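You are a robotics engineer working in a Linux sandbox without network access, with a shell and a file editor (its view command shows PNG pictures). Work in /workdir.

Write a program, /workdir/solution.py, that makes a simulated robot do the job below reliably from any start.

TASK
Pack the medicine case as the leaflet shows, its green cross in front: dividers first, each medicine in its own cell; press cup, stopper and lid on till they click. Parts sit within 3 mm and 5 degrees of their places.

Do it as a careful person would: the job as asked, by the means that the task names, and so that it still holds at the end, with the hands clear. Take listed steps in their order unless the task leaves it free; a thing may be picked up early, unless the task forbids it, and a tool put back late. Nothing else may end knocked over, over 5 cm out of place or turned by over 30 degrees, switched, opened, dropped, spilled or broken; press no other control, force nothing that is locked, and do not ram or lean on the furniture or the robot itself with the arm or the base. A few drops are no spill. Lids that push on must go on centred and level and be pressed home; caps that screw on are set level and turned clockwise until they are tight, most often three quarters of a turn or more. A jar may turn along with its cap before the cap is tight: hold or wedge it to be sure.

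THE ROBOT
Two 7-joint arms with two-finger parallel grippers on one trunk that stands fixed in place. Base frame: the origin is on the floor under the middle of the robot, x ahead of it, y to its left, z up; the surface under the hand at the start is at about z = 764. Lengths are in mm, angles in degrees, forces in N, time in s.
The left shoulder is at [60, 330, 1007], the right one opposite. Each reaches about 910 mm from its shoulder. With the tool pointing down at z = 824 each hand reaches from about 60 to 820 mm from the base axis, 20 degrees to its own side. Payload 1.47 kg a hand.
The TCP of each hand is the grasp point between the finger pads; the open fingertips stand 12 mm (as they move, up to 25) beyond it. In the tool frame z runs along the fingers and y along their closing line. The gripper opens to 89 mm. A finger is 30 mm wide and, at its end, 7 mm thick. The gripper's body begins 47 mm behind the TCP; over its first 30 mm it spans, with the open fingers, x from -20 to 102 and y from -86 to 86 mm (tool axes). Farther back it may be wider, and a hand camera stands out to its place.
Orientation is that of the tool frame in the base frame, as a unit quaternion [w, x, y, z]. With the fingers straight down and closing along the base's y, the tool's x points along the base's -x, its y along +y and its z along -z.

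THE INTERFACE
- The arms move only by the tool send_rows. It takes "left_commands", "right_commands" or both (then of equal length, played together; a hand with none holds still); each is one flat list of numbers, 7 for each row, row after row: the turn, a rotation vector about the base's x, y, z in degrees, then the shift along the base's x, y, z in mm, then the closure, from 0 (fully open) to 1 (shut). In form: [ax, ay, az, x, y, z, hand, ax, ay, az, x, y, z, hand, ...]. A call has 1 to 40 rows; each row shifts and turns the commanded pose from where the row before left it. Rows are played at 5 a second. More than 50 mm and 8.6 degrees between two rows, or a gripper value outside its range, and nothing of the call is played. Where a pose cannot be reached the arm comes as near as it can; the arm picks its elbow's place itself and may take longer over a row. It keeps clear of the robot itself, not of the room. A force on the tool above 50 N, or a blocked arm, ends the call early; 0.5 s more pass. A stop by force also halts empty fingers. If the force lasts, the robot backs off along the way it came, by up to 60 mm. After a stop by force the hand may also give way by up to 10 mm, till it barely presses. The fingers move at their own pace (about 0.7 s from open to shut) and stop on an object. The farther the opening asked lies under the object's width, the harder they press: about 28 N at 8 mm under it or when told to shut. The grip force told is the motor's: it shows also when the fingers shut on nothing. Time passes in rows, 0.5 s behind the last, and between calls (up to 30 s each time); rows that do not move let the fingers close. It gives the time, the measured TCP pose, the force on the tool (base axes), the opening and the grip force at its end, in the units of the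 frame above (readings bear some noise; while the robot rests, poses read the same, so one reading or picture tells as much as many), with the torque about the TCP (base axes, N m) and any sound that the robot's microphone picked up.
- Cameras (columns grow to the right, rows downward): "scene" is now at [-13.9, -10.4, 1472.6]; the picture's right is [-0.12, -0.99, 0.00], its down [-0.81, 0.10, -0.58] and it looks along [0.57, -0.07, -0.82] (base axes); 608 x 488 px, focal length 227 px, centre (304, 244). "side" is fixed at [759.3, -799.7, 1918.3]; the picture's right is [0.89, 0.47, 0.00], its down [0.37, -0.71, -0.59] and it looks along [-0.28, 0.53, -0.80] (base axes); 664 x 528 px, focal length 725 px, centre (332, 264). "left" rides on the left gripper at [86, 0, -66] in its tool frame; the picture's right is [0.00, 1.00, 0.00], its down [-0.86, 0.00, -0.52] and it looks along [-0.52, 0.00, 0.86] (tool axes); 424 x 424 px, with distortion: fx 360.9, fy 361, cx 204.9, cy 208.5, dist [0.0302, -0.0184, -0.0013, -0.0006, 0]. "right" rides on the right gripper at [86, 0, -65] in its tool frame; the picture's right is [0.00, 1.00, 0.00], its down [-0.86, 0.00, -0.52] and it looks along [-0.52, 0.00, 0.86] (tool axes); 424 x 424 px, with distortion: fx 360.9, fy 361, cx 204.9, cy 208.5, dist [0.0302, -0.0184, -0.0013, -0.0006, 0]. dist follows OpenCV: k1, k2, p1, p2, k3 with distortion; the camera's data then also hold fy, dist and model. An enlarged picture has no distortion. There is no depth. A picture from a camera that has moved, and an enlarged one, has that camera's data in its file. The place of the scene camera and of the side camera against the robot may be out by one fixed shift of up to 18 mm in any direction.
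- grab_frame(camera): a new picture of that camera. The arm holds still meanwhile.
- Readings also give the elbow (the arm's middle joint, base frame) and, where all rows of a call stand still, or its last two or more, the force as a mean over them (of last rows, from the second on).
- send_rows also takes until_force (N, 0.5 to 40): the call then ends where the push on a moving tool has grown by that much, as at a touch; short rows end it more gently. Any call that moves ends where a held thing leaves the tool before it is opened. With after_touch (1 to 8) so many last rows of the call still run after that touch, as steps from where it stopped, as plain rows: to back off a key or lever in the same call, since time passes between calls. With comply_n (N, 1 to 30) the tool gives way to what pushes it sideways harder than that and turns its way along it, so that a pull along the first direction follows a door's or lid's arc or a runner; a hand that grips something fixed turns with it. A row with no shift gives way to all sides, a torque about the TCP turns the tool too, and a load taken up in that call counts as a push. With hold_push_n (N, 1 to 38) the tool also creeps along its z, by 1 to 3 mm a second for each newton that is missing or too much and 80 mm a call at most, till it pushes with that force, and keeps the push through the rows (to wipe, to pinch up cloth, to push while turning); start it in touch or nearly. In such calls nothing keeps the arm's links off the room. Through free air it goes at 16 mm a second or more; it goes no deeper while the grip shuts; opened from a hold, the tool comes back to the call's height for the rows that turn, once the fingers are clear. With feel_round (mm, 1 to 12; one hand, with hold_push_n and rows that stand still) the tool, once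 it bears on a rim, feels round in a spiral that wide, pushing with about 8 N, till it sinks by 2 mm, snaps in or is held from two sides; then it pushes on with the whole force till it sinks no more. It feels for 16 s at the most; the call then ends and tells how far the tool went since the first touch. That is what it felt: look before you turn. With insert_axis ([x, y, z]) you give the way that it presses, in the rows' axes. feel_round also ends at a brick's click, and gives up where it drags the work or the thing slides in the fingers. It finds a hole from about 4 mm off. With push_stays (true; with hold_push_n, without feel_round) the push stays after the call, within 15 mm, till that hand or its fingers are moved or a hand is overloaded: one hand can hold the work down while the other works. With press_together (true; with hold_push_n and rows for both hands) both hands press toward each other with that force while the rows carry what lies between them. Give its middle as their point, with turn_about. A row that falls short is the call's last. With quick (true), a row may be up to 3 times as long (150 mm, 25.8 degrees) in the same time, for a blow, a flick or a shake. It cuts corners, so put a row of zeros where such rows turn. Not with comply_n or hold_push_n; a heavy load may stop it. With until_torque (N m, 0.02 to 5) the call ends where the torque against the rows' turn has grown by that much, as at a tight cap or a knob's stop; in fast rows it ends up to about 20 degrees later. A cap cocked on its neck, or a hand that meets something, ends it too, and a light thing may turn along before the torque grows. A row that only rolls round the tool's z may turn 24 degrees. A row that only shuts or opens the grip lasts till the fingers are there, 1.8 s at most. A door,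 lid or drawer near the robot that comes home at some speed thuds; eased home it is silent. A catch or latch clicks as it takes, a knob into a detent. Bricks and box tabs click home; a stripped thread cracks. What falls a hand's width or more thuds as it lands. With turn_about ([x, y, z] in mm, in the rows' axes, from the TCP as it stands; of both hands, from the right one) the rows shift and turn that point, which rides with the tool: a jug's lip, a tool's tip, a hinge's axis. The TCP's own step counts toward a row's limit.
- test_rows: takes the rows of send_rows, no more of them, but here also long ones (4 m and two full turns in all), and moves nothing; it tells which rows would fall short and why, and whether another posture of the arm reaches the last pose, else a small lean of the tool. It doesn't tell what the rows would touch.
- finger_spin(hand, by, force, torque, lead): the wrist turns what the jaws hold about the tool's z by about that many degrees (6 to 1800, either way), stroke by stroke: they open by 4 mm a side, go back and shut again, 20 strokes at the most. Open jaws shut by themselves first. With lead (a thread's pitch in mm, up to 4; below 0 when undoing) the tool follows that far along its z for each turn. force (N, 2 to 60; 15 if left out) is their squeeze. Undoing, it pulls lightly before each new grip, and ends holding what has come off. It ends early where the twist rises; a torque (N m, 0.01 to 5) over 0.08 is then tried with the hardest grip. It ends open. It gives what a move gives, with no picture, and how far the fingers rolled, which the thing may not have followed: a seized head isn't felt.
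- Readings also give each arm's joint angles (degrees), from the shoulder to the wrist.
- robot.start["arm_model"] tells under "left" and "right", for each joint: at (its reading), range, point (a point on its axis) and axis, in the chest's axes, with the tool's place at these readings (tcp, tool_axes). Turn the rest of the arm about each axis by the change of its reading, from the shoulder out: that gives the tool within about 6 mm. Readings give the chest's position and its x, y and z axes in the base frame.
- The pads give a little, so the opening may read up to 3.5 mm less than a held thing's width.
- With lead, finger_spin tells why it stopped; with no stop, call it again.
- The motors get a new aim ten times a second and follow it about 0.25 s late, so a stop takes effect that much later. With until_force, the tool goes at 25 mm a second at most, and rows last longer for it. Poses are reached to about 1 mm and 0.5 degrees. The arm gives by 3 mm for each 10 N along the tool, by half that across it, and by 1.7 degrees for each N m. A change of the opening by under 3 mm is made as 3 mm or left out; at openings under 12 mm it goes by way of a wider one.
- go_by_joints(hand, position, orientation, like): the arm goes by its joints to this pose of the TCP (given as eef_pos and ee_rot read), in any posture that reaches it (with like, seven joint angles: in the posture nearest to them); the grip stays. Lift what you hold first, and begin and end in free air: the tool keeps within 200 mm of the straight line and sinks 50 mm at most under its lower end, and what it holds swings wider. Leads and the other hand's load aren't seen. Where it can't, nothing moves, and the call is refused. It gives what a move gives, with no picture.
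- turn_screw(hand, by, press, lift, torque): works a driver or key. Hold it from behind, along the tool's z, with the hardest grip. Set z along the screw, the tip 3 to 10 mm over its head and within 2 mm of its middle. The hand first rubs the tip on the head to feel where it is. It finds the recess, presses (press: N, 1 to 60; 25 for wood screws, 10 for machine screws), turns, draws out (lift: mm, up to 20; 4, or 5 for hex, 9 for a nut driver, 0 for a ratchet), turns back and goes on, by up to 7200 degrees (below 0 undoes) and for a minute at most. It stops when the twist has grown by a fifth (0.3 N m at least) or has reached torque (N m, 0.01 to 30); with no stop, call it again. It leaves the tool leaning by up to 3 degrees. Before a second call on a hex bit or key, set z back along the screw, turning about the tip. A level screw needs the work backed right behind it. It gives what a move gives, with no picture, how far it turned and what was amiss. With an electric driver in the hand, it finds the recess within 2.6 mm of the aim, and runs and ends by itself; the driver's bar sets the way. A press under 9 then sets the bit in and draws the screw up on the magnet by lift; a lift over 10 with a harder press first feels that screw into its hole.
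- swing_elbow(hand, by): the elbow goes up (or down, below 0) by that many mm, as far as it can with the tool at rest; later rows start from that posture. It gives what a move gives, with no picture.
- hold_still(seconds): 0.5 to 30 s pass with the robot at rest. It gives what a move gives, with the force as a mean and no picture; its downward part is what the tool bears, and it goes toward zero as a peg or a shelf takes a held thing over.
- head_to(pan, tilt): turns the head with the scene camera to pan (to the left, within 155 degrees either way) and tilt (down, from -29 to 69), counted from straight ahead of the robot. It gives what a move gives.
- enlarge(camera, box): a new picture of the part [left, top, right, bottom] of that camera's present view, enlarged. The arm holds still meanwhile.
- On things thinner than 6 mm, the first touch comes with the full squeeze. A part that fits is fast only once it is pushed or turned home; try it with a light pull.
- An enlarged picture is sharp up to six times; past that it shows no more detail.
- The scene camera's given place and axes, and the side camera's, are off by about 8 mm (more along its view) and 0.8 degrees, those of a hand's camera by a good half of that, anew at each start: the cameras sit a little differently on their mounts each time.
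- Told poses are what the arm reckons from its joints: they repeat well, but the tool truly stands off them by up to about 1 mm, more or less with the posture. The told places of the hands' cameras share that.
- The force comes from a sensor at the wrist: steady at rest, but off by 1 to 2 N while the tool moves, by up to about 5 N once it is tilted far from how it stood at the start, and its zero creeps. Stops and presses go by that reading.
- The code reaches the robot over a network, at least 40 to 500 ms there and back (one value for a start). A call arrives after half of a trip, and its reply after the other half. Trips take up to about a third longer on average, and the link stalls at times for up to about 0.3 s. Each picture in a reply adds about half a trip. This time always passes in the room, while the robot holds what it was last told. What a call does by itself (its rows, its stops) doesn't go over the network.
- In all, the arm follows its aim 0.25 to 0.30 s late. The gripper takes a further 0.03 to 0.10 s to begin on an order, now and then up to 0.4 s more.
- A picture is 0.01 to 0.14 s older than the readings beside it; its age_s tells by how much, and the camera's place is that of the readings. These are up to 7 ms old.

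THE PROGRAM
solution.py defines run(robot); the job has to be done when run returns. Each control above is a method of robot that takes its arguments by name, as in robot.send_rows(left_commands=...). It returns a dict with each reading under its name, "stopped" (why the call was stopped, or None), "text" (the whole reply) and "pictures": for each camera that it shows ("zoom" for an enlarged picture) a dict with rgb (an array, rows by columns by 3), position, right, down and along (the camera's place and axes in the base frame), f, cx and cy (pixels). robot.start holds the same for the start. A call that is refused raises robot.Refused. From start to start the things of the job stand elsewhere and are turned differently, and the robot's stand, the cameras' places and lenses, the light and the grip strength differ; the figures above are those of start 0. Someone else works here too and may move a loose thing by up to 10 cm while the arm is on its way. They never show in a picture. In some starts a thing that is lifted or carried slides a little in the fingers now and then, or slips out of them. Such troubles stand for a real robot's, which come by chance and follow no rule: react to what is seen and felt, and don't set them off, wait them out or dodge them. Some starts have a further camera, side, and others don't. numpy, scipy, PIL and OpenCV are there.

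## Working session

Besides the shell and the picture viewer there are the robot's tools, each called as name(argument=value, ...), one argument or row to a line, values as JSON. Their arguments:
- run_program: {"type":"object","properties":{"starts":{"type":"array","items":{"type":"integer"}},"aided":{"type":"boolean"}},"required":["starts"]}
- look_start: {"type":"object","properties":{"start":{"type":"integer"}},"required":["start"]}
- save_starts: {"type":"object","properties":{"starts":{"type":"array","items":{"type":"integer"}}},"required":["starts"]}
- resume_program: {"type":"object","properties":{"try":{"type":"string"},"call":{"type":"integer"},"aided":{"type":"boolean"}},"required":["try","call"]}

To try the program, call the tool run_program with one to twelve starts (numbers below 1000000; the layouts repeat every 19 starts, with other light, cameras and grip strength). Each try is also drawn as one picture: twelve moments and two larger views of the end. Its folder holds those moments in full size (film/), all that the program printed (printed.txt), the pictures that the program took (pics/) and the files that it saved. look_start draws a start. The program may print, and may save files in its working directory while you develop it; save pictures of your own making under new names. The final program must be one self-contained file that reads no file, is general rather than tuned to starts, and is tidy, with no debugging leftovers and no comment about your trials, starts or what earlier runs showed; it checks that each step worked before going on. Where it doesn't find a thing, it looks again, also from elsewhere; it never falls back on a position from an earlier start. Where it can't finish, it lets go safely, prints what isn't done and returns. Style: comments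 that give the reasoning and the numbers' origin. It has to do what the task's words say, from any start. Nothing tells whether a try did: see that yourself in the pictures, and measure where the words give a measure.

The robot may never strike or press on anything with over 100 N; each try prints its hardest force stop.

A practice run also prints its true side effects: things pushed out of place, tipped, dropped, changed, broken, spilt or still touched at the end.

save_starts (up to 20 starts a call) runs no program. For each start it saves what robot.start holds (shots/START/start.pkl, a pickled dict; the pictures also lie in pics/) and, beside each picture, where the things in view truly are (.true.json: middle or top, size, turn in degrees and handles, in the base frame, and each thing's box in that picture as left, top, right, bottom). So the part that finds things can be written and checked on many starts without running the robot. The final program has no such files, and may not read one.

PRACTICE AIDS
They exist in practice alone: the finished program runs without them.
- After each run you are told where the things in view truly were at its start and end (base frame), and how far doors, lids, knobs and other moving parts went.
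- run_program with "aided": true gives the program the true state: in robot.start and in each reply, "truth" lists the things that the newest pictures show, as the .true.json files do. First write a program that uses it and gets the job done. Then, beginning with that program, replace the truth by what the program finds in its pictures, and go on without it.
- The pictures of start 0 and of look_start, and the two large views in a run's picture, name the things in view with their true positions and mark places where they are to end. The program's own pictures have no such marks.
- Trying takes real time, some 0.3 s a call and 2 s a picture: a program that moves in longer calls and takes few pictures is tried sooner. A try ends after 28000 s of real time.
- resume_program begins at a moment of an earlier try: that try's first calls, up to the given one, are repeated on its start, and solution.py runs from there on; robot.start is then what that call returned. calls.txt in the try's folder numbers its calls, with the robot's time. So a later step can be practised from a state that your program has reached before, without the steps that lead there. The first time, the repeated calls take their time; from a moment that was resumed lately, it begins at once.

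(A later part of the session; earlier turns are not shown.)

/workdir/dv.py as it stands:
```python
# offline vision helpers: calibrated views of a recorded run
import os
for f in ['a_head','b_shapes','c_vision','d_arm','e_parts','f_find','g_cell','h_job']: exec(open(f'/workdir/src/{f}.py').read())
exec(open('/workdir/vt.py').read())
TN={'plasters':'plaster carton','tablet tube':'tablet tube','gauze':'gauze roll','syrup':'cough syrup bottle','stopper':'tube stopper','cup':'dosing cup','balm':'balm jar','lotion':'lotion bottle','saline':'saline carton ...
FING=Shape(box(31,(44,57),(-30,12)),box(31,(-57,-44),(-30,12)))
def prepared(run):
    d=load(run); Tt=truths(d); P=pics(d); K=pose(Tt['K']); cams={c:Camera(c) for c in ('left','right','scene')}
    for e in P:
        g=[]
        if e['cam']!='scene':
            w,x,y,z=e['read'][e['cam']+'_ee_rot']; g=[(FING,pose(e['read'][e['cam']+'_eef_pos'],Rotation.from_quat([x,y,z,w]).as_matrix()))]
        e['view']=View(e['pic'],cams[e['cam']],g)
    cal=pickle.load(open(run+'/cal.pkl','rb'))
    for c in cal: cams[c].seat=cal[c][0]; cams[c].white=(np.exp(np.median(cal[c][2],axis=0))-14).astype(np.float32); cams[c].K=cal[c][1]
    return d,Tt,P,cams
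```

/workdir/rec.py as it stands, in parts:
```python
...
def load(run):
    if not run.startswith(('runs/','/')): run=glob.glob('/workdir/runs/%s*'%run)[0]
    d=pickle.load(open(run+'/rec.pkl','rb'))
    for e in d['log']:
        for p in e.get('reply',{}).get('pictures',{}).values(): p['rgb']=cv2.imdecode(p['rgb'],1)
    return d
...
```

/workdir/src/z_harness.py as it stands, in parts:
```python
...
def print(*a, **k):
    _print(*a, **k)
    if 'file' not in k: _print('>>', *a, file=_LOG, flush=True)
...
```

run_program(
  starts=[147,148,126,128,131,132,149,150,151,152,153,154],
  aided=true,
)

```text
start 147: the program ran to its end; ended at 2101 s after 1081 calls; force stops 0; side effects: md saline on the floor; picture: runs/026_start147/film.png
truly, at the start (base frame, mm): long divider middle [685.0, 250.0, 789.0], turned -90.0 degrees; short divider middle [520.0, 170.0, 789.0], turned -90.0 degrees; short divider middle [565.0, 170.0, 789.0], turned -90.0 degrees; short divider middle [610.0, 170.0, 789.0], turned -90.0 degrees; cough syrup bottle middle [476.0, -283.0, 809.0], turned 140.0 degrees; gauze roll middle [562.0, -179.0, 803.0], turned -110.0 degrees; tablet tube middle [591.0, -419.0, 801.0], turned 121.0 degrees; plaster carton middle [552.0, -238.0, 804.0], turned 80.0 degrees; eye drop bottle middle [424.0, -352.0, 781.0], turned 86.0 degrees; saline carton middle [453.0, -130.0, 801.0], turned -97.0 degrees; lotion bottle middle [472.0, -436.0, 810.0], turned -106.0 degrees; balm jar middle [549.0, -347.0, 802.0], turned 60.0 degrees; dosing cup middle [808.0, -290.0, 779.0], turned -132.0 degrees; tube stopper middle [765.0, -190.0, 782.0], turned 21.0 degrees; case lid middle [735.0, -40.0, 814.0], turned -90.0 degrees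; medicine case middle [580.0, -40.0, 792.0], turned -90.0 degrees
truly, at the end (base frame, mm): long divider middle [580.0, -41.0, 793.0], turned -90.0 degrees; short divider middle [581.0, 10.0, 793.0], turned 180.0 degrees; short divider middle [581.0, -41.0, 793.0], turned 180.0 degrees; short divider middle [580.0, -92.0, 793.0], turned 180.0 degrees; cough syrup bottle middle [608.0, 35.0, 813.0], turned 96.0 degrees; gauze roll middle [608.0, -16.0, 807.0], turned -156.0 degrees; tablet tube middle [608.0, -67.0, 805.0], turned 76.0 degrees; plaster carton middle [608.0, -117.0, 808.0], turned 89.0 degrees; eye drop bottle middle [424.0, -352.0, 781.0], turned 86.0 degrees; saline carton middle [333.0, -40.0, 21.0], turned 177.0 degrees; lotion bottle middle [553.0, -66.0, 814.0], turned -86.0 degrees; balm jar middle [553.0, -117.0, 806.0], turned 70.0 degrees; dosing cup middle [608.0, 35.0, 843.0], turned -124.0 degrees; tube stopper middle [608.0, -67.0, 836.0], turned -87.0 degrees; case lid middle [735.0, -40.0, 814.0], turned -90.0 degrees; right tool box catch middle [838.0, -727.0, 896.0], turned to 0.0 degrees (shut 0.0, open 100.0)
truly, parts that move: right tool box catch turns from 0 (shut) to 100 (open) degrees: 0 at the start, 0 to 0 on the way, 0 at the end
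saline: the right arm stopped: stopped in row 4 (right hand): the held thing left the tool; the commanded pose is now the measured one
saline: the saline was not found
ch(part)
    ~~~~~~~~~~~^^^^^^
  File "solution.py", line 1618, in search
    views.append(self.look_down_on(spot))
                 ~~~~~~~~~~~~~~~~~^^^^^^
  File "solution.py", line 1413, in look_down_on
    return self.picture(arm)
           ~~~~~~~~~~~~^^^^^
  File "solution.py", line 1373, in picture
    reply = self.link.call("enlarge", camera=arm.name, box=[edge, edge, 424 - edge, 424 - edge])
  File "solution.py", line 584, in call
    reply = getattr(self.robot, control)(**arguments)
  File "solution.py", line 2416, in f
    if s.log and s.now > _LIMIT[0]: raise RuntimeError('time limit')
                                    ^^^^^^^^^^^^^^^^^^^^^^^^^^^^^^^^
RuntimeError: time limit

Stopped: time limit
       ~~~^^^^^^^^^^^^^^^^^^^^^^^^^^^^^^^^^^^^^^^^^^^^^^^^^^^^^^^^^^^^^^^^^^^^^^
  File "solution.py", line 1345, in <genexpr>
    if not any(self.follow(arm, keys, obstacles) for keys in self.routes(arm, goal)):
               ~~~~~~~~~~~^^^^^^^^^^^^^^^^^^^^^^
  File "solution.py", line 1318, in follow
    if not arm.go_by_joints(*way[hop[-1]]):
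           ~~~~~~~~~~~~~~~~^^^^^^^^^^^^^^^
  File "solution.py", line 772, in go_by_joints
    reply = self.link.call("go_by_joints", hand=self.name, position=told[:3, 3].tolist(),
                           orientation=[w, x, y, z], like=joints.tolist())
  File "solution.py", line 584, in call
    reply = getattr(self.robot, control)(**arguments)
  File "solution.py", line 2416, in f
    if s.log and s.now > _LIMIT[0]: raise RuntimeError('time limit')
                                    ^^^^^^^^^^^^^^^^^^^^^^^^^^^^^^^^
RuntimeError: time limit

wall 5500 s, cpu 372 s, 1081 calls, 336 pictures

start 148: the program ran to its end; ended at 1423 s after 754 calls; force stops 0; side effects: none; picture: runs/026_start148/film.png
truly, at the start (base frame, mm): long divider middle [735.0, 350.0, 789.0], turned -90.0 degrees; short divider middle [570.0, 270.0, 789.0], turned -90.0 degrees; short divider middle [615.0, 270.0, 789.0], turned -90.0 degrees; short divider middle [660.0, 270.0, 789.0], turned -90.0 degrees; cough syrup bottle middle [528.0, -244.0, 809.0], turned -99.0 degrees; gauze roll middle [620.0, -159.0, 803.0], turned 104.0 degrees; tablet tube middle [706.0, -231.0, 801.0], turned -178.0 degrees; plaster carton middle [678.0, -125.0, 804.0], turned -21.0 degrees; eye drop bottle middle [527.0, -344.0, 805.0], turned -152.0 degrees; saline carton middle [678.0, -339.0, 804.0], turned 165.0 degrees; lotion bottle middle [610.0, -244.0, 810.0], turned -30.0 degrees; balm jar middle [529.0, -150.0, 802.0], turned -174.0 degrees; dosing cup middle [840.0, -112.0, 782.0], turned -12.0 degrees; tube stopper middle [798.0, -166.0, 782.0], turned 30.0 degrees; case lid middle [785.0, 60.0, 814.0], turned -90.0 degrees; yellow t-shirt middle [612.0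, -750.0, 786.0], its own corners (two of the hem, then the upper outer ends) [[561.0, -773.0, 767.0], [616.0, -744.0, 766.0], [644.0, -812.0, 765.0], [568.0, -635.0, 765.0]], the middle of its top edge [657.0, -715.0, 766.0], 22% lying open
truly, at the end (base frame, mm): long divider middle [631.0, 59.0, 793.0], turned -90.0 degrees; short divider middle [631.0, 59.0, 793.0], turned 180.0 degrees; short divider middle [631.0, 110.0, 793.0], turned 180.0 degrees; short divider middle [631.0, 8.0, 793.0], turned -180.0 degrees; cough syrup bottle middle [658.0, 137.0, 813.0], turned -27.0 degrees; gauze roll middle [658.0, 84.0, 807.0], turned 172.0 degrees; tablet tube middle [658.0, 34.0, 805.0], turned -109.0 degrees; plaster carton middle [658.0, -17.0, 808.0], turned -91.0 degrees; eye drop bottle middle [604.0, 135.0, 809.0], turned -90.0 degrees; saline carton middle [604.0, 85.0, 808.0], turned 89.0 degrees; lotion bottle middle [604.0, 34.0, 814.0], turned -19.0 degrees; balm jar middle [604.0, -17.0, 806.0], turned -172.0 degrees; dosing cup middle [658.0, 137.0, 843.0], turned -14.0 degrees; tube stopper middle [658.0, 34.0, 836.0], turned 85.0 degrees; case lid middle [631.0, 59.0, 847.0], turned -90.0 degrees
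truly, parts that move: right tool box catch turns from 0 (shut) to 100 (open) degrees: 0 at the start, 0 to 0 on the way, 0 at the end
saline: the right arm stopped: stopped (right hand): the held thing left the tool; the commanded pose is now the measured one
The case is packed and shut.
wall 4340 s, cpu 214 s, 754 calls, 194 pictures

start 126: the program ran to its end; ended at 1067 s after 668 calls; force stops 0; side effects: none; picture: runs/026_start126/film.png
truly, at the start (base frame, mm): long divider middle [685.0, 200.0, 789.0], turned -90.0 degrees; short divider middle [520.0, 120.0, 789.0], turned -90.0 degrees; short divider middle [565.0, 120.0, 789.0], turned -90.0 degrees; short divider middle [610.0, 120.0, 789.0], turned -90.0 degrees; cough syrup bottle middle [477.0, -460.0, 809.0], turned 12.0 degrees; gauze roll middle [493.0, -381.0, 803.0], turned -1.0 degrees; tablet tube middle [635.0, -395.0, 801.0], turned -90.0 degrees; plaster carton middle [483.0, -184.0, 804.0], turned -179.0 degrees; eye drop bottle middle [621.0, -467.0, 805.0], turned 40.0 degrees; saline carton middle [652.0, -331.0, 804.0], turned -180.0 degrees; lotion bottle middle [597.0, -265.0, 810.0], turned 175.0 degrees; balm jar middle [487.0, -276.0, 802.0], turned 175.0 degrees; dosing cup middle [786.0, -212.0, 782.0], turned 151.0 degrees; tube stopper middle [689.0, -261.0, 782.0], turned -115.0 degrees; case lid middle [738.0, -65.0, 814.0], turned -96.0 degrees; medicine case middle [580.0, -90.0, 792.0], turned -90.0 degrees
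truly, at the end (base frame, mm): long divider middle [580.0, -90.0, 793.0], turned -90.0 degrees; short divider middle [580.0, -39.0, 793.0], turned -180.0 degrees; short divider middle [580.0, -90.0, 793.0], turned -180.0 degrees; short divider middle [580.0, -141.0, 793.0], turned -180.0 degrees; cough syrup bottle middle [608.0, -15.0, 813.0], turned -26.0 degrees; gauze roll middle [607.0, -65.0, 807.0], turned -77.0 degrees; tablet tube middle [608.0, -115.0, 805.0], turned -98.0 degrees; plaster carton middle [607.0, -165.0, 808.0], turned -90.0 degrees; eye drop bottle middle [553.0, -14.0, 809.0], turned 10.0 degrees; saline carton middle [553.0, -63.0, 808.0], turned -90.0 degrees; lotion bottle middle [553.0, -115.0, 814.0], turned 178.0 degrees; balm jar middle [553.0, -166.0, 806.0], turned -174.0 degrees; dosing cup middle [608.0, -15.0, 843.0], turned 107.0 degrees; tube stopper middle [608.0, -115.0, 836.0], turned -107.0 degrees; case lid middle [580.0, -90.0, 847.0], turned -90.0 degrees
truly, parts that move: right tool box catch turns from 0 (shut) to 100 (open) degrees: 0 at the start, 0 to 0 on the way, 0 at the end
The case is packed and shut.
wall 3648 s, cpu 193 s, 668 calls, 182 pictures

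start 128: the program ran to its end; ended at 1606 s after 908 calls; force stops 0; side effects: none; picture: runs/026_start128/film.png
truly, at the start (base frame, mm): long divider middle [685.0, 250.0, 789.0], turned -90.0 degrees; short divider middle [520.0, 170.0, 789.0], turned -90.0 degrees; short divider middle [565.0, 170.0, 789.0], turned -90.0 degrees; short divider middle [610.0, 170.0, 789.0], turned -90.0 degrees; cough syrup bottle middle [476.0, -283.0, 809.0], turned 140.0 degrees; gauze roll middle [562.0, -179.0, 803.0], turned -110.0 degrees; tablet tube middle [591.0, -419.0, 801.0], turned 121.0 degrees; plaster carton middle [552.0, -238.0, 804.0], turned 80.0 degrees; eye drop bottle middle [424.0, -352.0, 781.0], turned 86.0 degrees; saline carton middle [453.0, -130.0, 801.0], turned -97.0 degrees; lotion bottle middle [472.0, -436.0, 810.0], turned -106.0 degrees; balm jar middle [549.0, -347.0, 802.0], turned 60.0 degrees; dosing cup middle [808.0, -290.0, 779.0], turned -132.0 degrees; tube stopper middle [765.0, -190.0, 782.0], turned 21.0 degrees; case lid middle [735.0, -40.0, 814.0], turned -90.0 degrees; medicine case middle [580.0, -40.0, 792.0], turned -90.0 degrees
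truly, at the end (base frame, mm): long divider middle [580.0, -41.0, 793.0], turned -90.0 degrees; short divider middle [580.0, 10.0, 793.0], turned 180.0 degrees; short divider middle [580.0, -41.0, 793.0], turned 180.0 degrees; short divider middle [580.0, -92.0, 793.0], turned 180.0 degrees; cough syrup bottle middle [608.0, 34.0, 813.0], turned -154.0 degrees; gauze roll middle [607.0, -16.0, 807.0], turned -104.0 degrees; tablet tube middle [607.0, -66.0, 805.0], turned 70.0 degrees; plaster carton middle [607.0, -117.0, 808.0], turned 89.0 degrees; eye drop bottle middle [552.0, 35.0, 809.0], turned -124.0 degrees; saline carton middle [552.0, -15.0, 808.0], turned -90.0 degrees; lotion bottle middle [553.0, -67.0, 814.0], turned -103.0 degrees; balm jar middle [553.0, -117.0, 806.0], turned 73.0 degrees; dosing cup middle [608.0, 34.0, 843.0], turned -78.0 degrees; tube stopper middle [607.0, -66.0, 836.0], turned -93.0 degrees; case lid middle [580.0, -41.0, 847.0], turned -90.0 degrees
truly, parts that move: right tool box catch turns from 0 (shut) to 100 (open) degrees: 0 at the start, 0 to 0 on the way, 0 at the end
syrup: the right arm stopped: stopped in row 4 (right hand): the held thing left the tool; the commanded pose is now the measured one
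syrup: the left arm stopped: stopped in row 4 (left hand): the held thing left the tool; the commanded pose is now the measured one
lotion: the right arm stopped: stopped in row 4 (right hand): the held thing left the tool; the commanded pose is now the measured one
The case is packed and shut.
wall 4975 s, cpu 294 s, 908 calls, 255 pictures

start 131: the program ran to its end; ended at 1130 s after 686 calls; force stops 0; side effects: none; picture: runs/026_start131/film.png
truly, at the start (base frame, mm): long divider middle [635.0, 350.0, 789.0], turned -90.0 degrees; short divider middle [470.0, 270.0, 789.0], turned -90.0 degrees; short divider middle [515.0, 270.0, 789.0], turned -90.0 degrees; short divider middle [560.0, 270.0, 789.0], turned -90.0 degrees; cough syrup bottle middle [600.0, -352.0, 809.0], turned 72.0 degrees; gauze roll middle [429.0, -289.0, 803.0], turned 62.0 degrees; tablet tube middle [555.0, -282.0, 801.0], turned 136.0 degrees; plaster carton middle [405.0, -89.0, 801.0], turned 127.0 degrees; eye drop bottle middle [494.0, -92.0, 805.0], turned -95.0 degrees; saline carton middle [503.0, -156.0, 804.0], turned -98.0 degrees; lotion bottle middle [526.0, -417.0, 784.0], turned 178.0 degrees; balm jar middle [435.0, -164.0, 802.0], turned 51.0 degrees; dosing cup middle [749.0, -239.0, 782.0], turned 16.0 degrees; tube stopper middle [723.0, -147.0, 782.0], turned 77.0 degrees; case lid middle [685.0, 60.0, 814.0], turned -90.0 degrees; medicine case middle [530.0, 60.0, 792.0], turned -90.0 degrees
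truly, at the end (base frame, mm): long divider middle [531.0, 59.0, 793.0], turned -90.0 degrees; short divider middle [531.0, 59.0, 793.0], turned -180.0 degrees; short divider middle [531.0, 110.0, 793.0], turned -180.0 degrees; short divider middle [531.0, 8.0, 793.0], turned 180.0 degrees; cough syrup bottle middle [560.0, 135.0, 813.0], turned 131.0 degrees; gauze roll middle [559.0, 85.0, 807.0], turned 26.0 degrees; tablet tube middle [559.0, 34.0, 805.0], turned 78.0 degrees; plaster carton middle [559.0, -17.0, 808.0], turned 90.0 degrees; eye drop bottle middle [504.0, 135.0, 809.0], turned -120.0 degrees; saline carton middle [504.0, 83.0, 808.0], turned -90.0 degrees; lotion bottle middle [504.0, 34.0, 814.0], turned -115.0 degrees; balm jar middle [504.0, -17.0, 806.0], turned 54.0 degrees; dosing cup middle [560.0, 135.0, 843.0], turned 31.0 degrees; tube stopper middle [559.0, 34.0, 836.0], turned 14.0 degrees; case lid middle [531.0, 59.0, 847.0], turned -90.0 degrees
truly, parts that move: right tool box catch turns from 0 (shut) to 100 (open) degrees: 0 at the start, 0 to 0 on the way, 0 at the end
The case is packed and shut.
wall 3783 s, cpu 217 s, 686 calls, 193 pictures

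start 132: the program ran to its end; ended at 1228 s after 639 calls; force stops 0; side effects: none; picture: runs/026_start132/film.png
truly, at the start (base frame, mm): long divider middle [685.0, 200.0, 789.0], turned -90.0 degrees; short divider middle [520.0, 120.0, 789.0], turned -90.0 degrees; short divider middle [565.0, 120.0, 789.0], turned -90.0 degrees; short divider middle [610.0, 120.0, 789.0], turned -90.0 degrees; cough syrup bottle middle [644.0, -500.0, 809.0], turned -52.0 degrees; gauze roll middle [514.0, -230.0, 803.0], turned -124.0 degrees; tablet tube middle [635.0, -395.0, 801.0], turned -90.0 degrees; plaster carton middle [607.0, -316.0, 804.0], turned 70.0 degrees; eye drop bottle middle [517.0, -393.0, 805.0], turned -155.0 degrees; saline carton middle [575.0, -262.0, 804.0], turned 83.0 degrees; lotion bottle middle [557.0, -494.0, 810.0], turned -143.0 degrees; balm jar middle [515.0, -324.0, 802.0], turned -54.0 degrees; dosing cup middle [783.0, -294.0, 782.0], turned 19.0 degrees; tube stopper middle [768.0, -435.0, 782.0], turned 115.0 degrees; case lid middle [735.0, -90.0, 814.0], turned -90.0 degrees; medicine case middle [580.0, -90.0, 792.0], turned -90.0 degrees
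truly, at the end (base frame, mm): long divider middle [581.0, -89.0, 793.0], turned -90.0 degrees; short divider middle [581.0, -89.0, 793.0], turned 180.0 degrees; short divider middle [581.0, -38.0, 793.0], turned 180.0 degrees; short divider middle [580.0, -140.0, 793.0], turned 180.0 degrees; cough syrup bottle middle [608.0, -13.0, 813.0], turned -97.0 degrees; gauze roll middle [608.0, -64.0, 807.0], turned 178.0 degrees; tablet tube middle [608.0, -115.0, 805.0], turned -151.0 degrees; plaster carton middle [608.0, -165.0, 808.0], turned 90.0 degrees; eye drop bottle middle [553.0, -13.0, 809.0], turned 166.0 degrees; saline carton middle [553.0, -63.0, 808.0], turned 90.0 degrees; lotion bottle middle [554.0, -115.0, 814.0], turned -124.0 degrees; balm jar middle [552.0, -165.0, 806.0], turned -50.0 degrees; dosing cup middle [608.0, -13.0, 843.0], turned 30.0 degrees; tube stopper middle [608.0, -115.0, 836.0], turned 57.0 degrees; case lid middle [580.0, -89.0, 847.0], turned -90.0 degrees
truly, parts that move: right tool box catch turns from 0 (shut) to 100 (open) degrees: 0 at the start, 0 to 0 on the way, 0 at the end
eye drops: the eye drops is not where it was
The case is packed and shut.
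wall 4023 s, cpu 201 s, 639 calls, 178 pictures

start 149: the program ran to its end; ended at 1169 s after 655 calls; force stops 0; side effects: none; picture: runs/026_start149/film.png
truly, at the start (base frame, mm): long divider middle [735.0, 300.0, 789.0], turned -90.0 degrees; short divider middle [570.0, 220.0, 789.0], turned -90.0 degrees; short divider middle [615.0, 220.0, 789.0], turned -90.0 degrees; short divider middle [660.0, 220.0, 789.0], turned -90.0 degrees; cough syrup bottle middle [605.0, -310.0, 809.0], turned -128.0 degrees; gauze roll middle [628.0, -164.0, 803.0], turned 86.0 degrees; tablet tube middle [526.0, -261.0, 801.0], turned -135.0 degrees; plaster carton middle [685.0, -225.0, 804.0], turned 0.0 degrees; eye drop bottle middle [607.0, -247.0, 805.0], turned 110.0 degrees; saline carton middle [685.0, -155.0, 804.0], turned 0.0 degrees; lotion bottle middle [564.0, -473.0, 784.0], turned -3.0 degrees; balm jar middle [539.0, -193.0, 802.0], turned -54.0 degrees; dosing cup middle [828.0, -151.0, 782.0], turned 164.0 degrees; tube stopper middle [748.0, -263.0, 782.0], turned 100.0 degrees; case lid middle [785.0, 10.0, 814.0], turned -90.0 degrees; medicine case middle [630.0, 10.0, 792.0], turned -90.0 degrees
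truly, at the end (base frame, mm): long divider middle [630.0, 9.0, 793.0], turned -90.0 degrees; short divider middle [630.0, 60.0, 793.0], turned -180.0 degrees; short divider middle [630.0, 9.0, 793.0], turned -180.0 degrees; short divider middle [631.0, -42.0, 793.0], turned -180.0 degrees; cough syrup bottle middle [657.0, 85.0, 813.0], turned -38.0 degrees; gauze roll middle [658.0, 35.0, 807.0], turned 153.0 degrees; tablet tube middle [657.0, -16.0, 805.0], turned 178.0 degrees; plaster carton middle [658.0, -67.0, 808.0], turned 90.0 degrees; eye drop bottle middle [603.0, 85.0, 809.0], turned 169.0 degrees; saline carton middle [603.0, 34.0, 808.0], turned 90.0 degrees; lotion bottle middle [603.0, -17.0, 814.0], turned 147.0 degrees; balm jar middle [604.0, -67.0, 806.0], turned -40.0 degrees; dosing cup middle [657.0, 85.0, 843.0], turned 149.0 degrees; tube stopper middle [657.0, -16.0, 836.0], turned 171.0 degrees; case lid middle [630.0, 9.0, 847.0], turned -90.0 degrees
truly, parts that move: right tool box catch turns from 0 (shut) to 100 (open) degrees: 0 at the start, 0 to 0 on the way, 0 at the end
The case is packed and shut.
wall 3873 s, cpu 196 s, 655 calls, 181 pictures

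start 150: the program ran to its end; ended at 1245 s after 723 calls; force stops 0; side effects: none; picture: runs/026_start150/film.png
truly, at the start (base frame, mm): long divider middle [635.0, 350.0, 789.0], turned -90.0 degrees; short divider middle [470.0, 270.0, 789.0], turned -90.0 degrees; short divider middle [515.0, 270.0, 789.0], turned -90.0 degrees; short divider middle [560.0, 270.0, 789.0], turned -90.0 degrees; cough syrup bottle middle [600.0, -352.0, 809.0], turned 72.0 degrees; gauze roll middle [429.0, -289.0, 803.0], turned 62.0 degrees; tablet tube middle [555.0, -282.0, 801.0], turned 136.0 degrees; plaster carton middle [405.0, -89.0, 801.0], turned 127.0 degrees; eye drop bottle middle [494.0, -92.0, 805.0], turned -95.0 degrees; saline carton middle [503.0, -156.0, 804.0], turned -98.0 degrees; lotion bottle middle [526.0, -417.0, 784.0], turned 178.0 degrees; balm jar middle [435.0, -164.0, 802.0], turned 51.0 degrees; dosing cup middle [749.0, -239.0, 782.0], turned 16.0 degrees; tube stopper middle [723.0, -147.0, 782.0], turned 77.0 degrees; case lid middle [685.0, 60.0, 814.0], turned -90.0 degrees; medicine case middle [530.0, 60.0, 792.0], turned -90.0 degrees
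truly, at the end (base frame, mm): long divider middle [531.0, 59.0, 793.0], turned -90.0 degrees; short divider middle [532.0, 59.0, 793.0], turned -180.0 degrees; short divider middle [532.0, 109.0, 793.0], turned -180.0 degrees; short divider middle [532.0, 8.0, 793.0], turned 180.0 degrees; cough syrup bottle middle [559.0, 134.0, 813.0], turned 133.0 degrees; gauze roll middle [558.0, 85.0, 807.0], turned 16.0 degrees; tablet tube middle [559.0, 35.0, 805.0], turned 79.0 degrees; plaster carton middle [559.0, -16.0, 808.0], turned 92.0 degrees; eye drop bottle middle [504.0, 135.0, 809.0], turned -135.0 degrees; saline carton middle [504.0, 84.0, 808.0], turned -90.0 degrees; lotion bottle middle [505.0, 33.0, 814.0], turned -110.0 degrees; balm jar middle [504.0, -17.0, 806.0], turned 57.0 degrees; dosing cup middle [559.0, 134.0, 843.0], turned 21.0 degrees; tube stopper middle [559.0, 35.0, 836.0], turned 19.0 degrees; case lid middle [531.0, 59.0, 847.0], turned -90.0 degrees
truly, parts that move: right tool box catch turns from 0 (shut) to 100 (open) degrees: 0 at the start, 0 to 0 on the way, 0 at the end
short divider 2: the left arm stopped: stopped in row 4 (left hand): the held thing left the tool; the commanded pose is now the measured one
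lotion: the right arm stopped: stopped (right hand): the held thing left the tool; the commanded pose is now the measured one
The case is packed and shut.
wall 4293 s, cpu 278 s, 723 calls, 205 pictures

start 151: the program ran to its end; ended at 1124 s after 599 calls; force stops 0; side effects: none; picture: runs/026_start151/film.png
truly, at the start (base frame, mm): long divider middle [685.0, 200.0, 789.0], turned -90.0 degrees; short divider middle [520.0, 120.0, 789.0], turned -90.0 degrees; short divider middle [565.0, 120.0, 789.0], turned -90.0 degrees; short divider middle [610.0, 120.0, 789.0], turned -90.0 degrees; cough syrup bottle middle [644.0, -500.0, 809.0], turned -52.0 degrees; gauze roll middle [514.0, -230.0, 803.0], turned -124.0 degrees; tablet tube middle [635.0, -395.0, 801.0], turned -90.0 degrees; plaster carton middle [607.0, -316.0, 804.0], turned 70.0 degrees; eye drop bottle middle [517.0, -393.0, 805.0], turned -155.0 degrees; saline carton middle [575.0, -262.0, 804.0], turned 83.0 degrees; lotion bottle middle [557.0, -494.0, 810.0], turned -143.0 degrees; balm jar middle [515.0, -324.0, 802.0], turned -54.0 degrees; dosing cup middle [783.0, -294.0, 782.0], turned 19.0 degrees; tube stopper middle [768.0, -435.0, 782.0], turned 115.0 degrees; case lid middle [735.0, -90.0, 814.0], turned -90.0 degrees; medicine case middle [580.0, -90.0, 792.0], turned -90.0 degrees
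truly, at the end (base frame, mm): long divider middle [580.0, -89.0, 793.0], turned -90.0 degrees; short divider middle [580.0, -89.0, 793.0], turned -180.0 degrees; short divider middle [580.0, -38.0, 793.0], turned -180.0 degrees; short divider middle [580.0, -140.0, 793.0], turned -180.0 degrees; cough syrup bottle middle [607.0, -13.0, 813.0], turned -96.0 degrees; gauze roll middle [608.0, -64.0, 807.0], turned -165.0 degrees; tablet tube middle [608.0, -115.0, 805.0], turned -148.0 degrees; plaster carton middle [608.0, -166.0, 808.0], turned 91.0 degrees; eye drop bottle middle [553.0, -13.0, 809.0], turned 171.0 degrees; saline carton middle [553.0, -64.0, 808.0], turned 90.0 degrees; lotion bottle middle [554.0, -115.0, 814.0], turned -126.0 degrees; balm jar middle [554.0, -165.0, 806.0], turned -39.0 degrees; dosing cup middle [607.0, -13.0, 843.0], turned 20.0 degrees; tube stopper middle [608.0, -115.0, 836.0], turned 67.0 degrees; case lid middle [580.0, -89.0, 847.0], turned -90.0 degrees
truly, parts that move: right tool box catch turns from 0 (shut) to 100 (open) degrees: 0 at the start, 0 to 0 on the way, 0 at the end
gauze: the right arm stopped: stopped in row 4 (right hand): the held thing left the tool; the commanded pose is now the measured one
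The case is packed and shut.
wall 3829 s, cpu 194 s, 599 calls, 173 pictures

start 152: the program ran to its end; ended at 1262 s after 748 calls; force stops 0; side effects: none; picture: runs/026_start152/film.png
truly, at the start (base frame, mm): long divider middle [535.0, 300.0, 789.0], turned -90.0 degrees; short divider middle [370.0, 220.0, 789.0], turned -90.0 degrees; short divider middle [415.0, 220.0, 789.0], turned -90.0 degrees; short divider middle [460.0, 220.0, 789.0], turned -90.0 degrees; cough syrup bottle middle [435.0, -334.0, 809.0], turned 59.0 degrees; gauze roll middle [329.0, -218.0, 803.0], turned 16.0 degrees; tablet tube middle [270.0, -287.0, 782.0], turned -90.0 degrees; plaster carton middle [398.0, -154.0, 804.0], turned -71.0 degrees; eye drop bottle middle [339.0, -108.0, 805.0], turned -80.0 degrees; saline carton middle [503.0, -386.0, 804.0], turned -167.0 degrees; lotion bottle middle [363.0, -475.0, 784.0], turned 180.0 degrees; balm jar middle [429.0, -223.0, 802.0], turned -107.0 degrees; dosing cup middle [736.0, -257.0, 774.0], turned 136.0 degrees; tube stopper middle [552.0, -282.0, 782.0], turned 141.0 degrees; case lid middle [585.0, 10.0, 814.0], turned -90.0 degrees; medicine case middle [430.0, 10.0, 792.0], turned -90.0 degrees
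truly, at the end (base frame, mm): long divider middle [431.0, 9.0, 793.0], turned -90.0 degrees; short divider middle [431.0, 60.0, 793.0], turned -180.0 degrees; short divider middle [431.0, 9.0, 793.0], turned 180.0 degrees; short divider middle [431.0, -42.0, 793.0], turned 180.0 degrees; cough syrup bottle middle [458.0, 85.0, 813.0], turned 8.0 degrees; gauze roll middle [458.0, 34.0, 807.0], turned 136.0 degrees; tablet tube middle [459.0, -16.0, 805.0], turned 25.0 degrees; plaster carton middle [458.0, -67.0, 808.0], turned -91.0 degrees; eye drop bottle middle [404.0, 85.0, 809.0], turned -114.0 degrees; saline carton middle [404.0, 35.0, 808.0], turned -90.0 degrees; lotion bottle middle [404.0, -17.0, 814.0], turned -178.0 degrees; balm jar middle [404.0, -68.0, 806.0], turned -102.0 degrees; dosing cup middle [458.0, 85.0, 843.0], turned -174.0 degrees; tube stopper middle [459.0, -16.0, 836.0], turned 81.0 degrees; case lid middle [431.0, 9.0, 847.0], turned -90.0 degrees
truly, parts that move: right tool box catch turns from 0 (shut) to 100 (open) degrees: 0 at the start, 0 to 0 on the way, 0 at the end
The case is packed and shut.
wall 4113 s, cpu 262 s, 748 calls, 206 pictures

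start 153: the program ran to its end; ended at 1053 s after 621 calls; force stops 0; side effects: none; picture: runs/026_start153/film.png
truly, at the start (base frame, mm): long divider middle [585.0, 200.0, 789.0], turned -90.0 degrees; short divider middle [420.0, 120.0, 789.0], turned -90.0 degrees; short divider middle [465.0, 120.0, 789.0], turned -90.0 degrees; short divider middle [510.0, 120.0, 789.0], turned -90.0 degrees; cough syrup bottle middle [501.0, -508.0, 809.0], turned 83.0 degrees; gauze roll middle [376.0, -309.0, 803.0], turned 67.0 degrees; tablet tube middle [374.0, -184.0, 801.0], turned 54.0 degrees; plaster carton middle [380.0, -505.0, 804.0], turned -43.0 degrees; eye drop bottle middle [654.0, -492.0, 805.0], turned 142.0 degrees; saline carton middle [356.0, -385.0, 801.0], turned 63.0 degrees; lotion bottle middle [531.0, -431.0, 810.0], turned 2.0 degrees; balm jar middle [538.0, -245.0, 802.0], turned 8.0 degrees; dosing cup middle [601.0, -294.0, 782.0], turned 26.0 degrees; tube stopper middle [708.0, -242.0, 779.0], turned -36.0 degrees; case lid middle [635.0, -90.0, 814.0], turned -90.0 degrees; medicine case middle [480.0, -90.0, 792.0], turned -90.0 degrees
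truly, at the end (base frame, mm): long divider middle [481.0, -90.0, 793.0], turned 90.0 degrees; short divider middle [481.0, -40.0, 793.0], turned 180.0 degrees; short divider middle [481.0, -91.0, 793.0], turned 180.0 degrees; short divider middle [480.0, -141.0, 793.0], turned 180.0 degrees; cough syrup bottle middle [509.0, -14.0, 813.0], turned 39.0 degrees; gauze roll middle [508.0, -66.0, 807.0], turned -165.0 degrees; tablet tube middle [509.0, -117.0, 805.0], turned -1.0 degrees; plaster carton middle [507.0, -166.0, 808.0], turned 90.0 degrees; eye drop bottle middle [454.0, -14.0, 809.0], turned 114.0 degrees; saline carton middle [454.0, -65.0, 808.0], turned 90.0 degrees; lotion bottle middle [454.0, -116.0, 814.0], turned 18.0 degrees; balm jar middle [453.0, -166.0, 806.0], turned 10.0 degrees; dosing cup middle [509.0, -14.0, 843.0], turned 36.0 degrees; tube stopper middle [509.0, -117.0, 836.0], turned -79.0 degrees; case lid middle [481.0, -90.0, 847.0], turned -90.0 degrees
truly, parts that move: right tool box catch turns from 0 (shut) to 100 (open) degrees: 0 at the start, 0 to 0 on the way, 0 at the end
The case is packed and shut.
wall 3789 s, cpu 197 s, 621 calls, 178 pictures

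start 154: the program ran to its end; ended at 1301 s after 625 calls; force stops 0; side effects: none; picture: runs/026_start154/film.png
truly, at the start (base frame, mm): long divider middle [685.0, 200.0, 789.0], turned -90.0 degrees; short divider middle [520.0, 120.0, 789.0], turned -90.0 degrees; short divider middle [565.0, 120.0, 789.0], turned -90.0 degrees; short divider middle [610.0, 120.0, 789.0], turned -90.0 degrees; cough syrup bottle middle [646.0, -509.0, 809.0], turned -142.0 degrees; gauze roll middle [582.0, -305.0, 803.0], turned 138.0 degrees; tablet tube middle [481.0, -407.0, 801.0], turned -137.0 degrees; plaster carton middle [664.0, -333.0, 804.0], turned 134.0 degrees; eye drop bottle middle [475.0, -225.0, 805.0], turned 71.0 degrees; saline carton middle [613.0, -395.0, 804.0], turned -109.0 degrees; lotion bottle middle [645.0, -259.0, 810.0], turned 7.0 degrees; balm jar middle [513.0, -319.0, 802.0], turned -135.0 degrees; dosing cup middle [786.0, -337.0, 782.0], turned -23.0 degrees; tube stopper middle [795.0, -260.0, 782.0], turned -25.0 degrees; case lid middle [735.0, -90.0, 814.0], turned -90.0 degrees; medicine case middle [580.0, -90.0, 792.0], turned -90.0 degrees
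truly, at the end (base frame, mm): long divider middle [582.0, -90.0, 793.0], turned -90.0 degrees; short divider middle [582.0, -90.0, 793.0], turned 180.0 degrees; short divider middle [582.0, -39.0, 793.0], turned -180.0 degrees; short divider middle [582.0, -141.0, 793.0], turned 180.0 degrees; cough syrup bottle middle [609.0, -13.0, 813.0], turned 169.0 degrees; gauze roll middle [610.0, -65.0, 807.0], turned 93.0 degrees; tablet tube middle [609.0, -115.0, 805.0], turned 169.0 degrees; plaster carton middle [609.0, -166.0, 808.0], turned 90.0 degrees; eye drop bottle middle [555.0, -13.0, 809.0], turned 37.0 degrees; saline carton middle [555.0, -64.0, 808.0], turned -89.0 degrees; lotion bottle middle [555.0, -116.0, 814.0], turned 12.0 degrees; balm jar middle [554.0, -165.0, 806.0], turned -130.0 degrees; dosing cup middle [609.0, -13.0, 843.0], turned -29.0 degrees; tube stopper middle [609.0, -115.0, 836.0], turned -90.0 degrees; case lid middle [582.0, -90.0, 847.0], turned -90.0 degrees
truly, parts that move: right tool box catch turns from 0 (shut) to 100 (open) degrees: 0 at the start, 0 to 0 on the way, 0 at the end
The case is packed and shut.
wall 4249 s, cpu 199 s, 625 calls, 171 pictures
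```

```bash
cd /workdir && grep -n "saline" runs/026_start147/log.txt | head -20; grep -n "calib" runs/026_start147/log.txt; cat > /tmp/q.py <<'EOF'
exec(open('/workdir/off.py').read())
d=load('runs/026_start147')
i=[k for k,e in enumerate(d['log']) if 'left the tool' in str(e.get('reply',{}).get('stopped'))][0]
for k in range(i-10,i+4):
    e=d['log'][k]; r=e.get('reply',{}); n=len(e['kw'].get('right_commands',[]))//7
    print(k+1,e['call'],n,r.get('t'),r.get('right_eef_pos'),r.get('right_ee_rot'),r.get('right_gripper_width'),r.get('right_gripper_force'),r.get('stopped'),r.get('heard'),[t['centre'] for t in r.get('truth') or [] if t['name']=='saline carton'])
EOF
python3 /tmp/q.py
```

```text
24:c81 t149 stock saline at [ 460.2 -130.4  769.2] tilt 16.1 e0.75 c0.73 s2.1
190:c489 t929 measure saline at [ 460.8 -130.9  769.7] tilt 16.5 e0.71 c0.83 s2.0 True
191:c489 t929 way up saline 16.5 8.3
192:c489 t929 off saline [-100.5 -114.6   -7.4] 17.6
193:c489 t929 plan saline right 3.8 31 True False 7
194:c492 t936 hover saline at [ 459.7 -130.9  768.7] tilt 16.5 e0.75 c0.85 s1.0
195:c495 t942 closed saline False 30.5 9.8 [-0.3 -0.1 -0.2  0.   0.1 -0. ]
197:>> saline: the right arm stopped: stopped in row 4 (right hand): the held thing left the tool; the commanded pose is now the measured one
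199:c533 t1011 stock saline at [ 915.7 -548.3  768.3] tilt 22.3 e0.52 c0.43 s1.0
200:c551 t1042 measure saline at [ 895.5 -550.7  788.3] tilt 98.8 e0.28 c0.44 s4.0 False
201:c564 t1082 stock saline at [ 896.5 -554.9  791.1] tilt 75.7 e0.76 c0.47 s0.6
202:c586 t1121 measure saline at [ 895.  -550.6  790. ] tilt 100.2 e0.32 c0.43 s4.0 False
203:c600 t1159 stock saline at [ 806.3 -559.1  787.5] tilt 64.6 e0.61 c0.44 s0.8
204:c614 t1194 measure saline at [ 811.6 -551.6  784. ] tilt 87.6 e0.21 c0.37 s4.0 False
205:c616 t1202 stock saline at [ 868.5 -558.8  833.2] tilt 85.8 e0.54 c0.40 s1.0
206:c632 t1229 measure saline at [ 894.  -541.9  783.7] tilt 91.4 e0.35 c0.46 s4.0 False
207:c675 t1310 stock saline at [ 870.9 -553.3  805.3] tilt 87.4 e0.38 c0.33 s2.5
208:c698 t1354 measure saline at [ 894.3 -542.2  787.8] tilt 97.8 e0.27 c0.44 s4.0 False
209:c741 t1425 stock saline at [ 872.2 -544.6  784.3] tilt 94.5 e0.50 c0.37 s1.0
210:c753 t1457 measure saline at [ 884.7 -543.8  778.7] tilt 84.4 e0.25 c0.38 s4.0 False
1:c11 t27 calib  [579.2 -36.1 772.8] 72
2:c13 t30 calib  [583.4 -37.9 773.4] 84
3:c16 t35 calib  [578.3 -39.5 773.3] 77
4:c19 t40 calib  [580.1 -40.9 776.3] 80
5:c22 t44 calib  [583.7 -41.7 774.4] 77
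6:c25 t50 calib  [582.2 -38.  773.8] 79
7:c28 t54 calib  [580.1 -43.4 774. ] 77
8:c30 t58 calib  [577.  -40.8 773.3] 79
9:c35 t69 calib  [578.8 -37.8 770.9] 73
10:c37 t72 calib  [576.7 -39.7 770.9] 82
11:c40 t77 calib  [576.5 -41.1 768.6] 80
12:c44 t84 calib  [578.1 -42.7 769.8] 78
13:c47 t89 calib  [577.8 -42.3 770.9] 85
14:c50 t95 calib  [579.4 -42.6 768.9] 79
15:c53 t99 calib  [580.7 -42.1 770.7] 79
16:c55 t103 calib  [580.9 -39.4 770.8] 83
486 enlarge 0 None None None None None None None [[452.0, -130.0, 801.0]]
487 go_by_joints 0 926.9 [396.4, -139.4, 892.7] [0.244, 0.945, -0.111, 0.189] 88.5 0.1 None None [[452.0, -130.0, 801.0]]
488 go_by_joints 0 929.1 [345.1, -99.7, 895.7] [0.07, 0.84, -0.109, 0.526] 88.5 0.1 None None [[452.0, -130.0, 801.0]]
489 enlarge 0 None None None None None None None [[452.0, -130.0, 801.0]]
490 go_by_joints 0 934.1 [361.7, -136.6, 855.6] [0.188, 0.958, -0.099, 0.194] 88.5 0.0 None None [[452.0, -130.0, 801.0]]
491 go_by_joints 0 936.2 [444.0, -128.8, 882.4] [0.005, 0.997, -0.057, 0.055] 88.5 0.0 None None [[452.0, -130.0, 801.0]]
492 enlarge 0 None None None None None None None [[452.0, -130.0, 801.0]]
493 send_rows 1 938.2 [443.5, -128.7, 882.2] [0.006, 0.997, -0.057, 0.055] 48.5 0.0 None None [[452.0, -130.0, 801.0]]
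494 send_rows 9 940.9 [443.0, -128.9, 837.3] [0.006, 0.997, -0.057, 0.055] 48.5 0.1 None None [[452.0, -130.0, 801.0]]
495 send_rows 1 942.1 [442.8, -129.1, 837.0] [0.006, 0.997, -0.057, 0.055] 30.5 9.8 None None [[452.0, -130.0, 801.0]]
496 send_rows 4 944.0 [442.9, -129.0, 882.6] [0.004, 0.997, -0.057, 0.057] 26.8 0.1 stopped in row 4 (right hand): the held thing left the tool; the commanded pose is now the measured one None [[321.0, -125.0, 477.0]]
497 send_rows 1 945.2 [442.7, -129.1, 882.3] [0.004, 0.997, -0.057, 0.057] 42.8 0.2 None thud [[333.0, -40.0, 21.0]]
498 send_rows 4 946.9 [442.1, -128.8, 928.1] [0.004, 0.997, -0.057, 0.057] 42.8 0.1 None None [[333.0, -40.0, 21.0]]
499 send_rows 1 948.3 [442.2, -128.8, 927.8] [0.004, 0.997, -0.057, 0.057] 88.8 0.1 None None [[333.0, -40.0, 21.0]]
```

View /workdir/runs/026_start147/film.png

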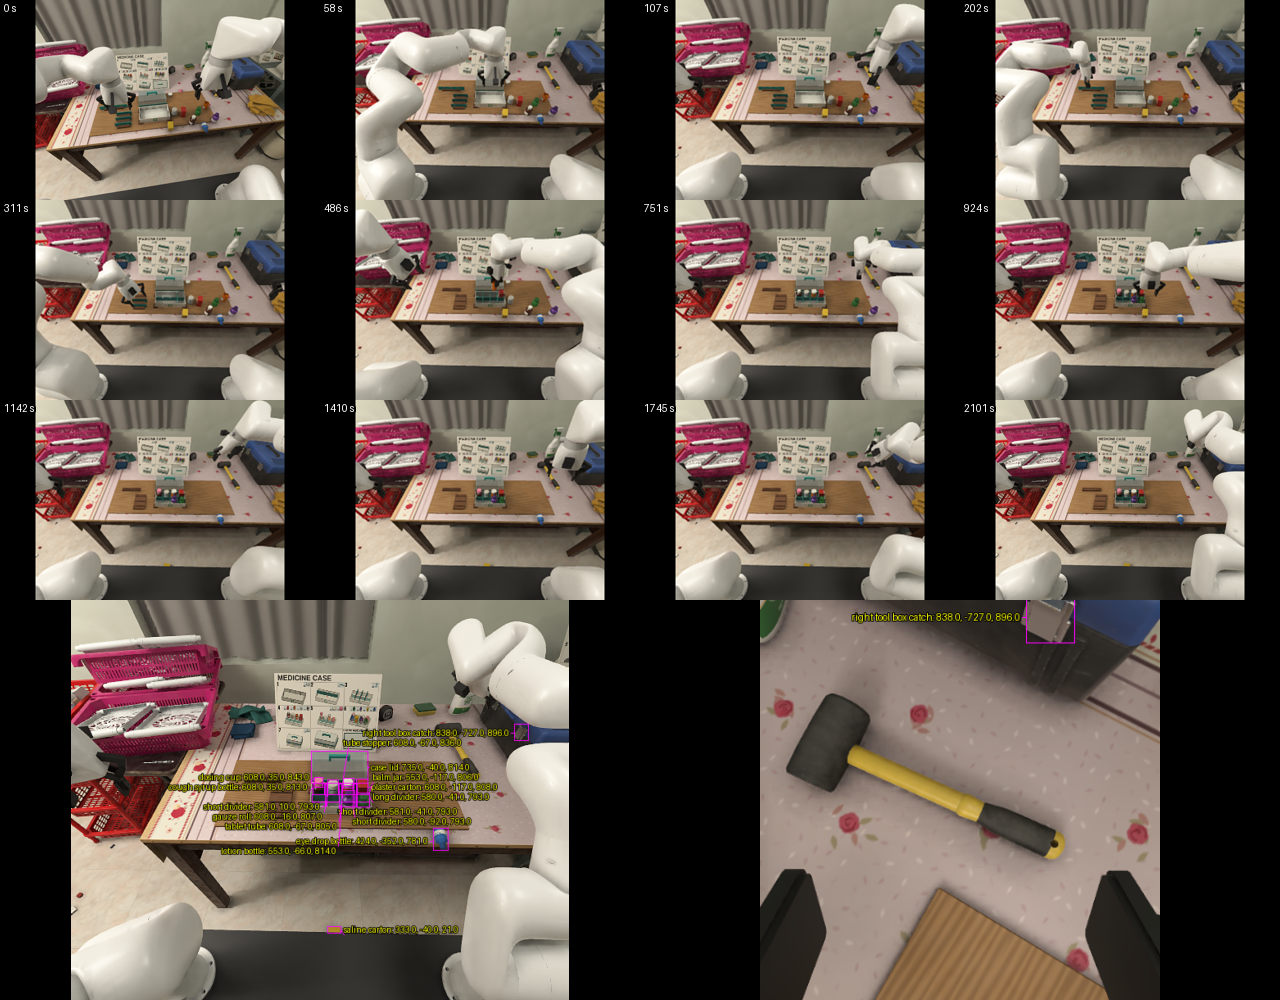

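```bash
cd /workdir && cat > t91.py <<'EOF'
import pickle,glob,numpy as np,sys
np.set_printoptions(precision=0,suppress=True,linewidth=200)
TN={'plasters':'plaster carton','tablet tube':'tablet tube','gauze':'gauze roll','syrup':'cough syrup bottle','stopper':'tube stopper','cup':'dosing cup','balm':'balm jar','lotion':'lotion bottle','saline':'saline carton','eye drops':'eye drop bottle','lid':'case lid','long divider':'long divider'}
for f in sorted(glob.glob('runs/0[12]*/rec.pkl')):
    if int(f[5:8])<15: continue
    try: s=open(f.replace('rec.pkl','log.txt')).read()
    except Exception: continue
    if 'left the tool' not in s: continue
    d=pickle.load(open(f,'rb')); L=d['log']; K=next((q['case'] for q in d['snaps'] if q['tag'].startswith('measure')),None)
    if K is None: continue
    for k,e in enumerate(L):
        r=e.get('reply',{})
        if 'left the tool' in str(r.get('stopped')):
            name=e['tag'].split(' ',1)[1]; hand='left' if '(left' in r['stopped'] else 'right'; p=np.array(r[hand+'_eef_pos'])
            c=[t for q in L[k+3:k+14] for t in q.get('reply',{}).get('truth') or [] if t['name']==TN.get(name)]
            prev=L[k-1]['tag'], L[k-1]['call']
            print(f[5:-8],name,e['call'],'at',p-K[:3,3],'->',np.array(c[-1]['centre'])-K[:3,3] if c else None,'moved %.0f'%np.linalg.norm((np.array(c[-1]['centre'])-p)[:2]) if c else '','tilt',c[-1].get('tilt') if c else '', 'OK' if 'packed and shut' in s else 'FAIL',flush=True)
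EOF
timeout 560 python3 t91.py
```

```text
015_start41 short divider 1 send_rows at [-61. 184.  85.] -> None  tilt  FAIL
015_start43 short divider 1 send_rows at [-16. 183.  85.] -> None  tilt  FAIL
015_start47 syrup send_rows at [  39. -105.  169.] -> [  32. -145.   36.] moved 40 tilt 0 FAIL
015_start48 short divider 1 send_rows at [ 30. 184.  85.] -> None  tilt  FAIL
015_start52 saline send_rows at [-137.  -88.  176.] -> [-134. -143.   12.] moved 55 tilt 91 OK
015_start52 saline send_rows at [ -70. -175.  116.] -> [ -80. -182.   32.] moved 12 tilt 0 OK
015_start52 eye drops send_rows at [ -53. -193.  186.] -> [ -30. -182.   18.] moved 25 tilt 90 OK
017_start60 long divider send_rows at [105. 290.  86.] -> [143. 290.   1.] moved 38 tilt 90 FAIL
017_start69 long divider send_rows at [106. 290.  86.] -> [105. 290.  17.] moved 0 tilt 0 OK
017_start73 saline send_rows at [  53. -165.  180.] -> [  53. -165.   32.] moved 0 tilt 0 OK
018_start85 long divider send_rows at [105. 290. 130.] -> [105. 289.  18.] moved 1 tilt 0 OK
018_start92 long divider send_rows at [105. 290.  87.] -> [104. 290.  18.] moved 1 tilt 0 OK
018_start92 short divider 1 send_rows at [ 29. 184.  86.] -> None  tilt  OK
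018_start93 short divider 1 go_by_joints at [ 51.  83. 107.] -> None  tilt  OK
018_start95 plasters go_by_joints at [ 15. -95. 133.] -> [  -3. -129.   33.] moved 38 tilt 0 OK
018_start95 cup send_rows at [ 305. -264.  155.] -> [ 296. -323.    3.] moved 60 tilt 180 OK
018_start95 lid send_rows at [155.  -0. 181.] -> [160.  -0.  43.] moved 5 tilt 0 OK
019_start78 short divider 2 send_rows at [-60. 183.  86.] -> None  tilt  OK
020_start115 tablet tube send_rows at [-106.  -93.  111.] -> [-106.  -87.   29.] moved 6 tilt 0 OK
020_start117 short divider 2 go_by_joints at [-17. 159. 109.] -> None  tilt  FAIL
020_start121 short divider 3 go_by_joints at [ 13. 155. 107.] -> None  tilt  OK
021_start117 short divider 1 send_rows at [ 30. 237.  86.] -> None  tilt  FAIL
021_start117 short divider 3 send_rows at [-60. 236.  89.] -> None  tilt  FAIL
021_start117 short divider 3 send_rows at [-60. 186.  86.] -> None  tilt  FAIL
021_start121 short divider 1 send_rows at [ 30. 236.  87.] -> None  tilt  FAIL
022_start125 balm go_by_joints at [-27. -76. 180.] -> [-21. -81.  48.] moved 7 tilt 60 OK
022_start128 lid send_rows at [152.  -1. 131.] -> [156.  -3.  43.] moved 4 tilt 0 OK
022_start131 saline send_rows at [ -28. -216.  117.] -> [ -27. -216.   33.] moved 1 tilt 0 OK
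022_start133 short divider 2 send_rows at [ 111. -181.   70.] -> None  tilt  OK
022_start133 lotion send_rows at [ -35. -376.  181.] -> [ -37. -376.   39.] moved 3 tilt 0 OK
022_start134 short divider 2 send_rows at [-14. 237.  87.] -> None  tilt  OK
022_start134 lid send_rows at [155.  -0. 139.] -> [154.   0.  44.] moved 2 tilt 0 OK
023_start116 short divider 3 send_rows at [-14. 182.  88.] -> None  tilt  FAIL
023_start86 short divider 2 go_by_joints at [ 15. 153. 101.] -> None  tilt  FAIL
023_start86 short divider 2 go_by_joints at [  3. 263.  96.] -> None  tilt  FAIL
023_start89 short divider 3 send_rows at [-15. 237.  88.] -> None  tilt  FAIL
023_start89 short divider 3 send_rows at [-15. 185.  87.] -> None  tilt  FAIL
025_start148 lid send_rows at [153.  -0. 132.] -> [155.  -1.  42.] moved 3 tilt 0 OK
026_start128 syrup send_rows at [-106. -243.  130.] -> [-103. -299.   20.] moved 56 tilt 90 OK
026_start128 syrup send_rows at [ 33.  76. 140.] -> [31. 79. 41.] moved 4 tilt 0 OK
026_start128 lotion send_rows at [-109. -395.  132.] -> [-109. -397.   38.] moved 2 tilt 0 OK
026_start147 saline send_rows at [-136.  -89.  111.] -> [-246.   -0. -751.] moved 141 tilt 90 FAIL
026_start148 saline go_by_joints at [  28. -113.  180.] -> [   5. -139.   21.] moved 35 tilt 90 OK
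026_start150 short divider 2 send_rows at [-60. 236.  87.] -> None  tilt  OK
026_start150 lotion go_by_joints at [  -4. -486.  106.] -> [  -3. -478.   12.] moved 8 tilt 90 OK
026_start151 gauze send_rows at [ -66. -140.  113.] -> [ -65. -140.   31.] moved 1 tilt 0 OK
```

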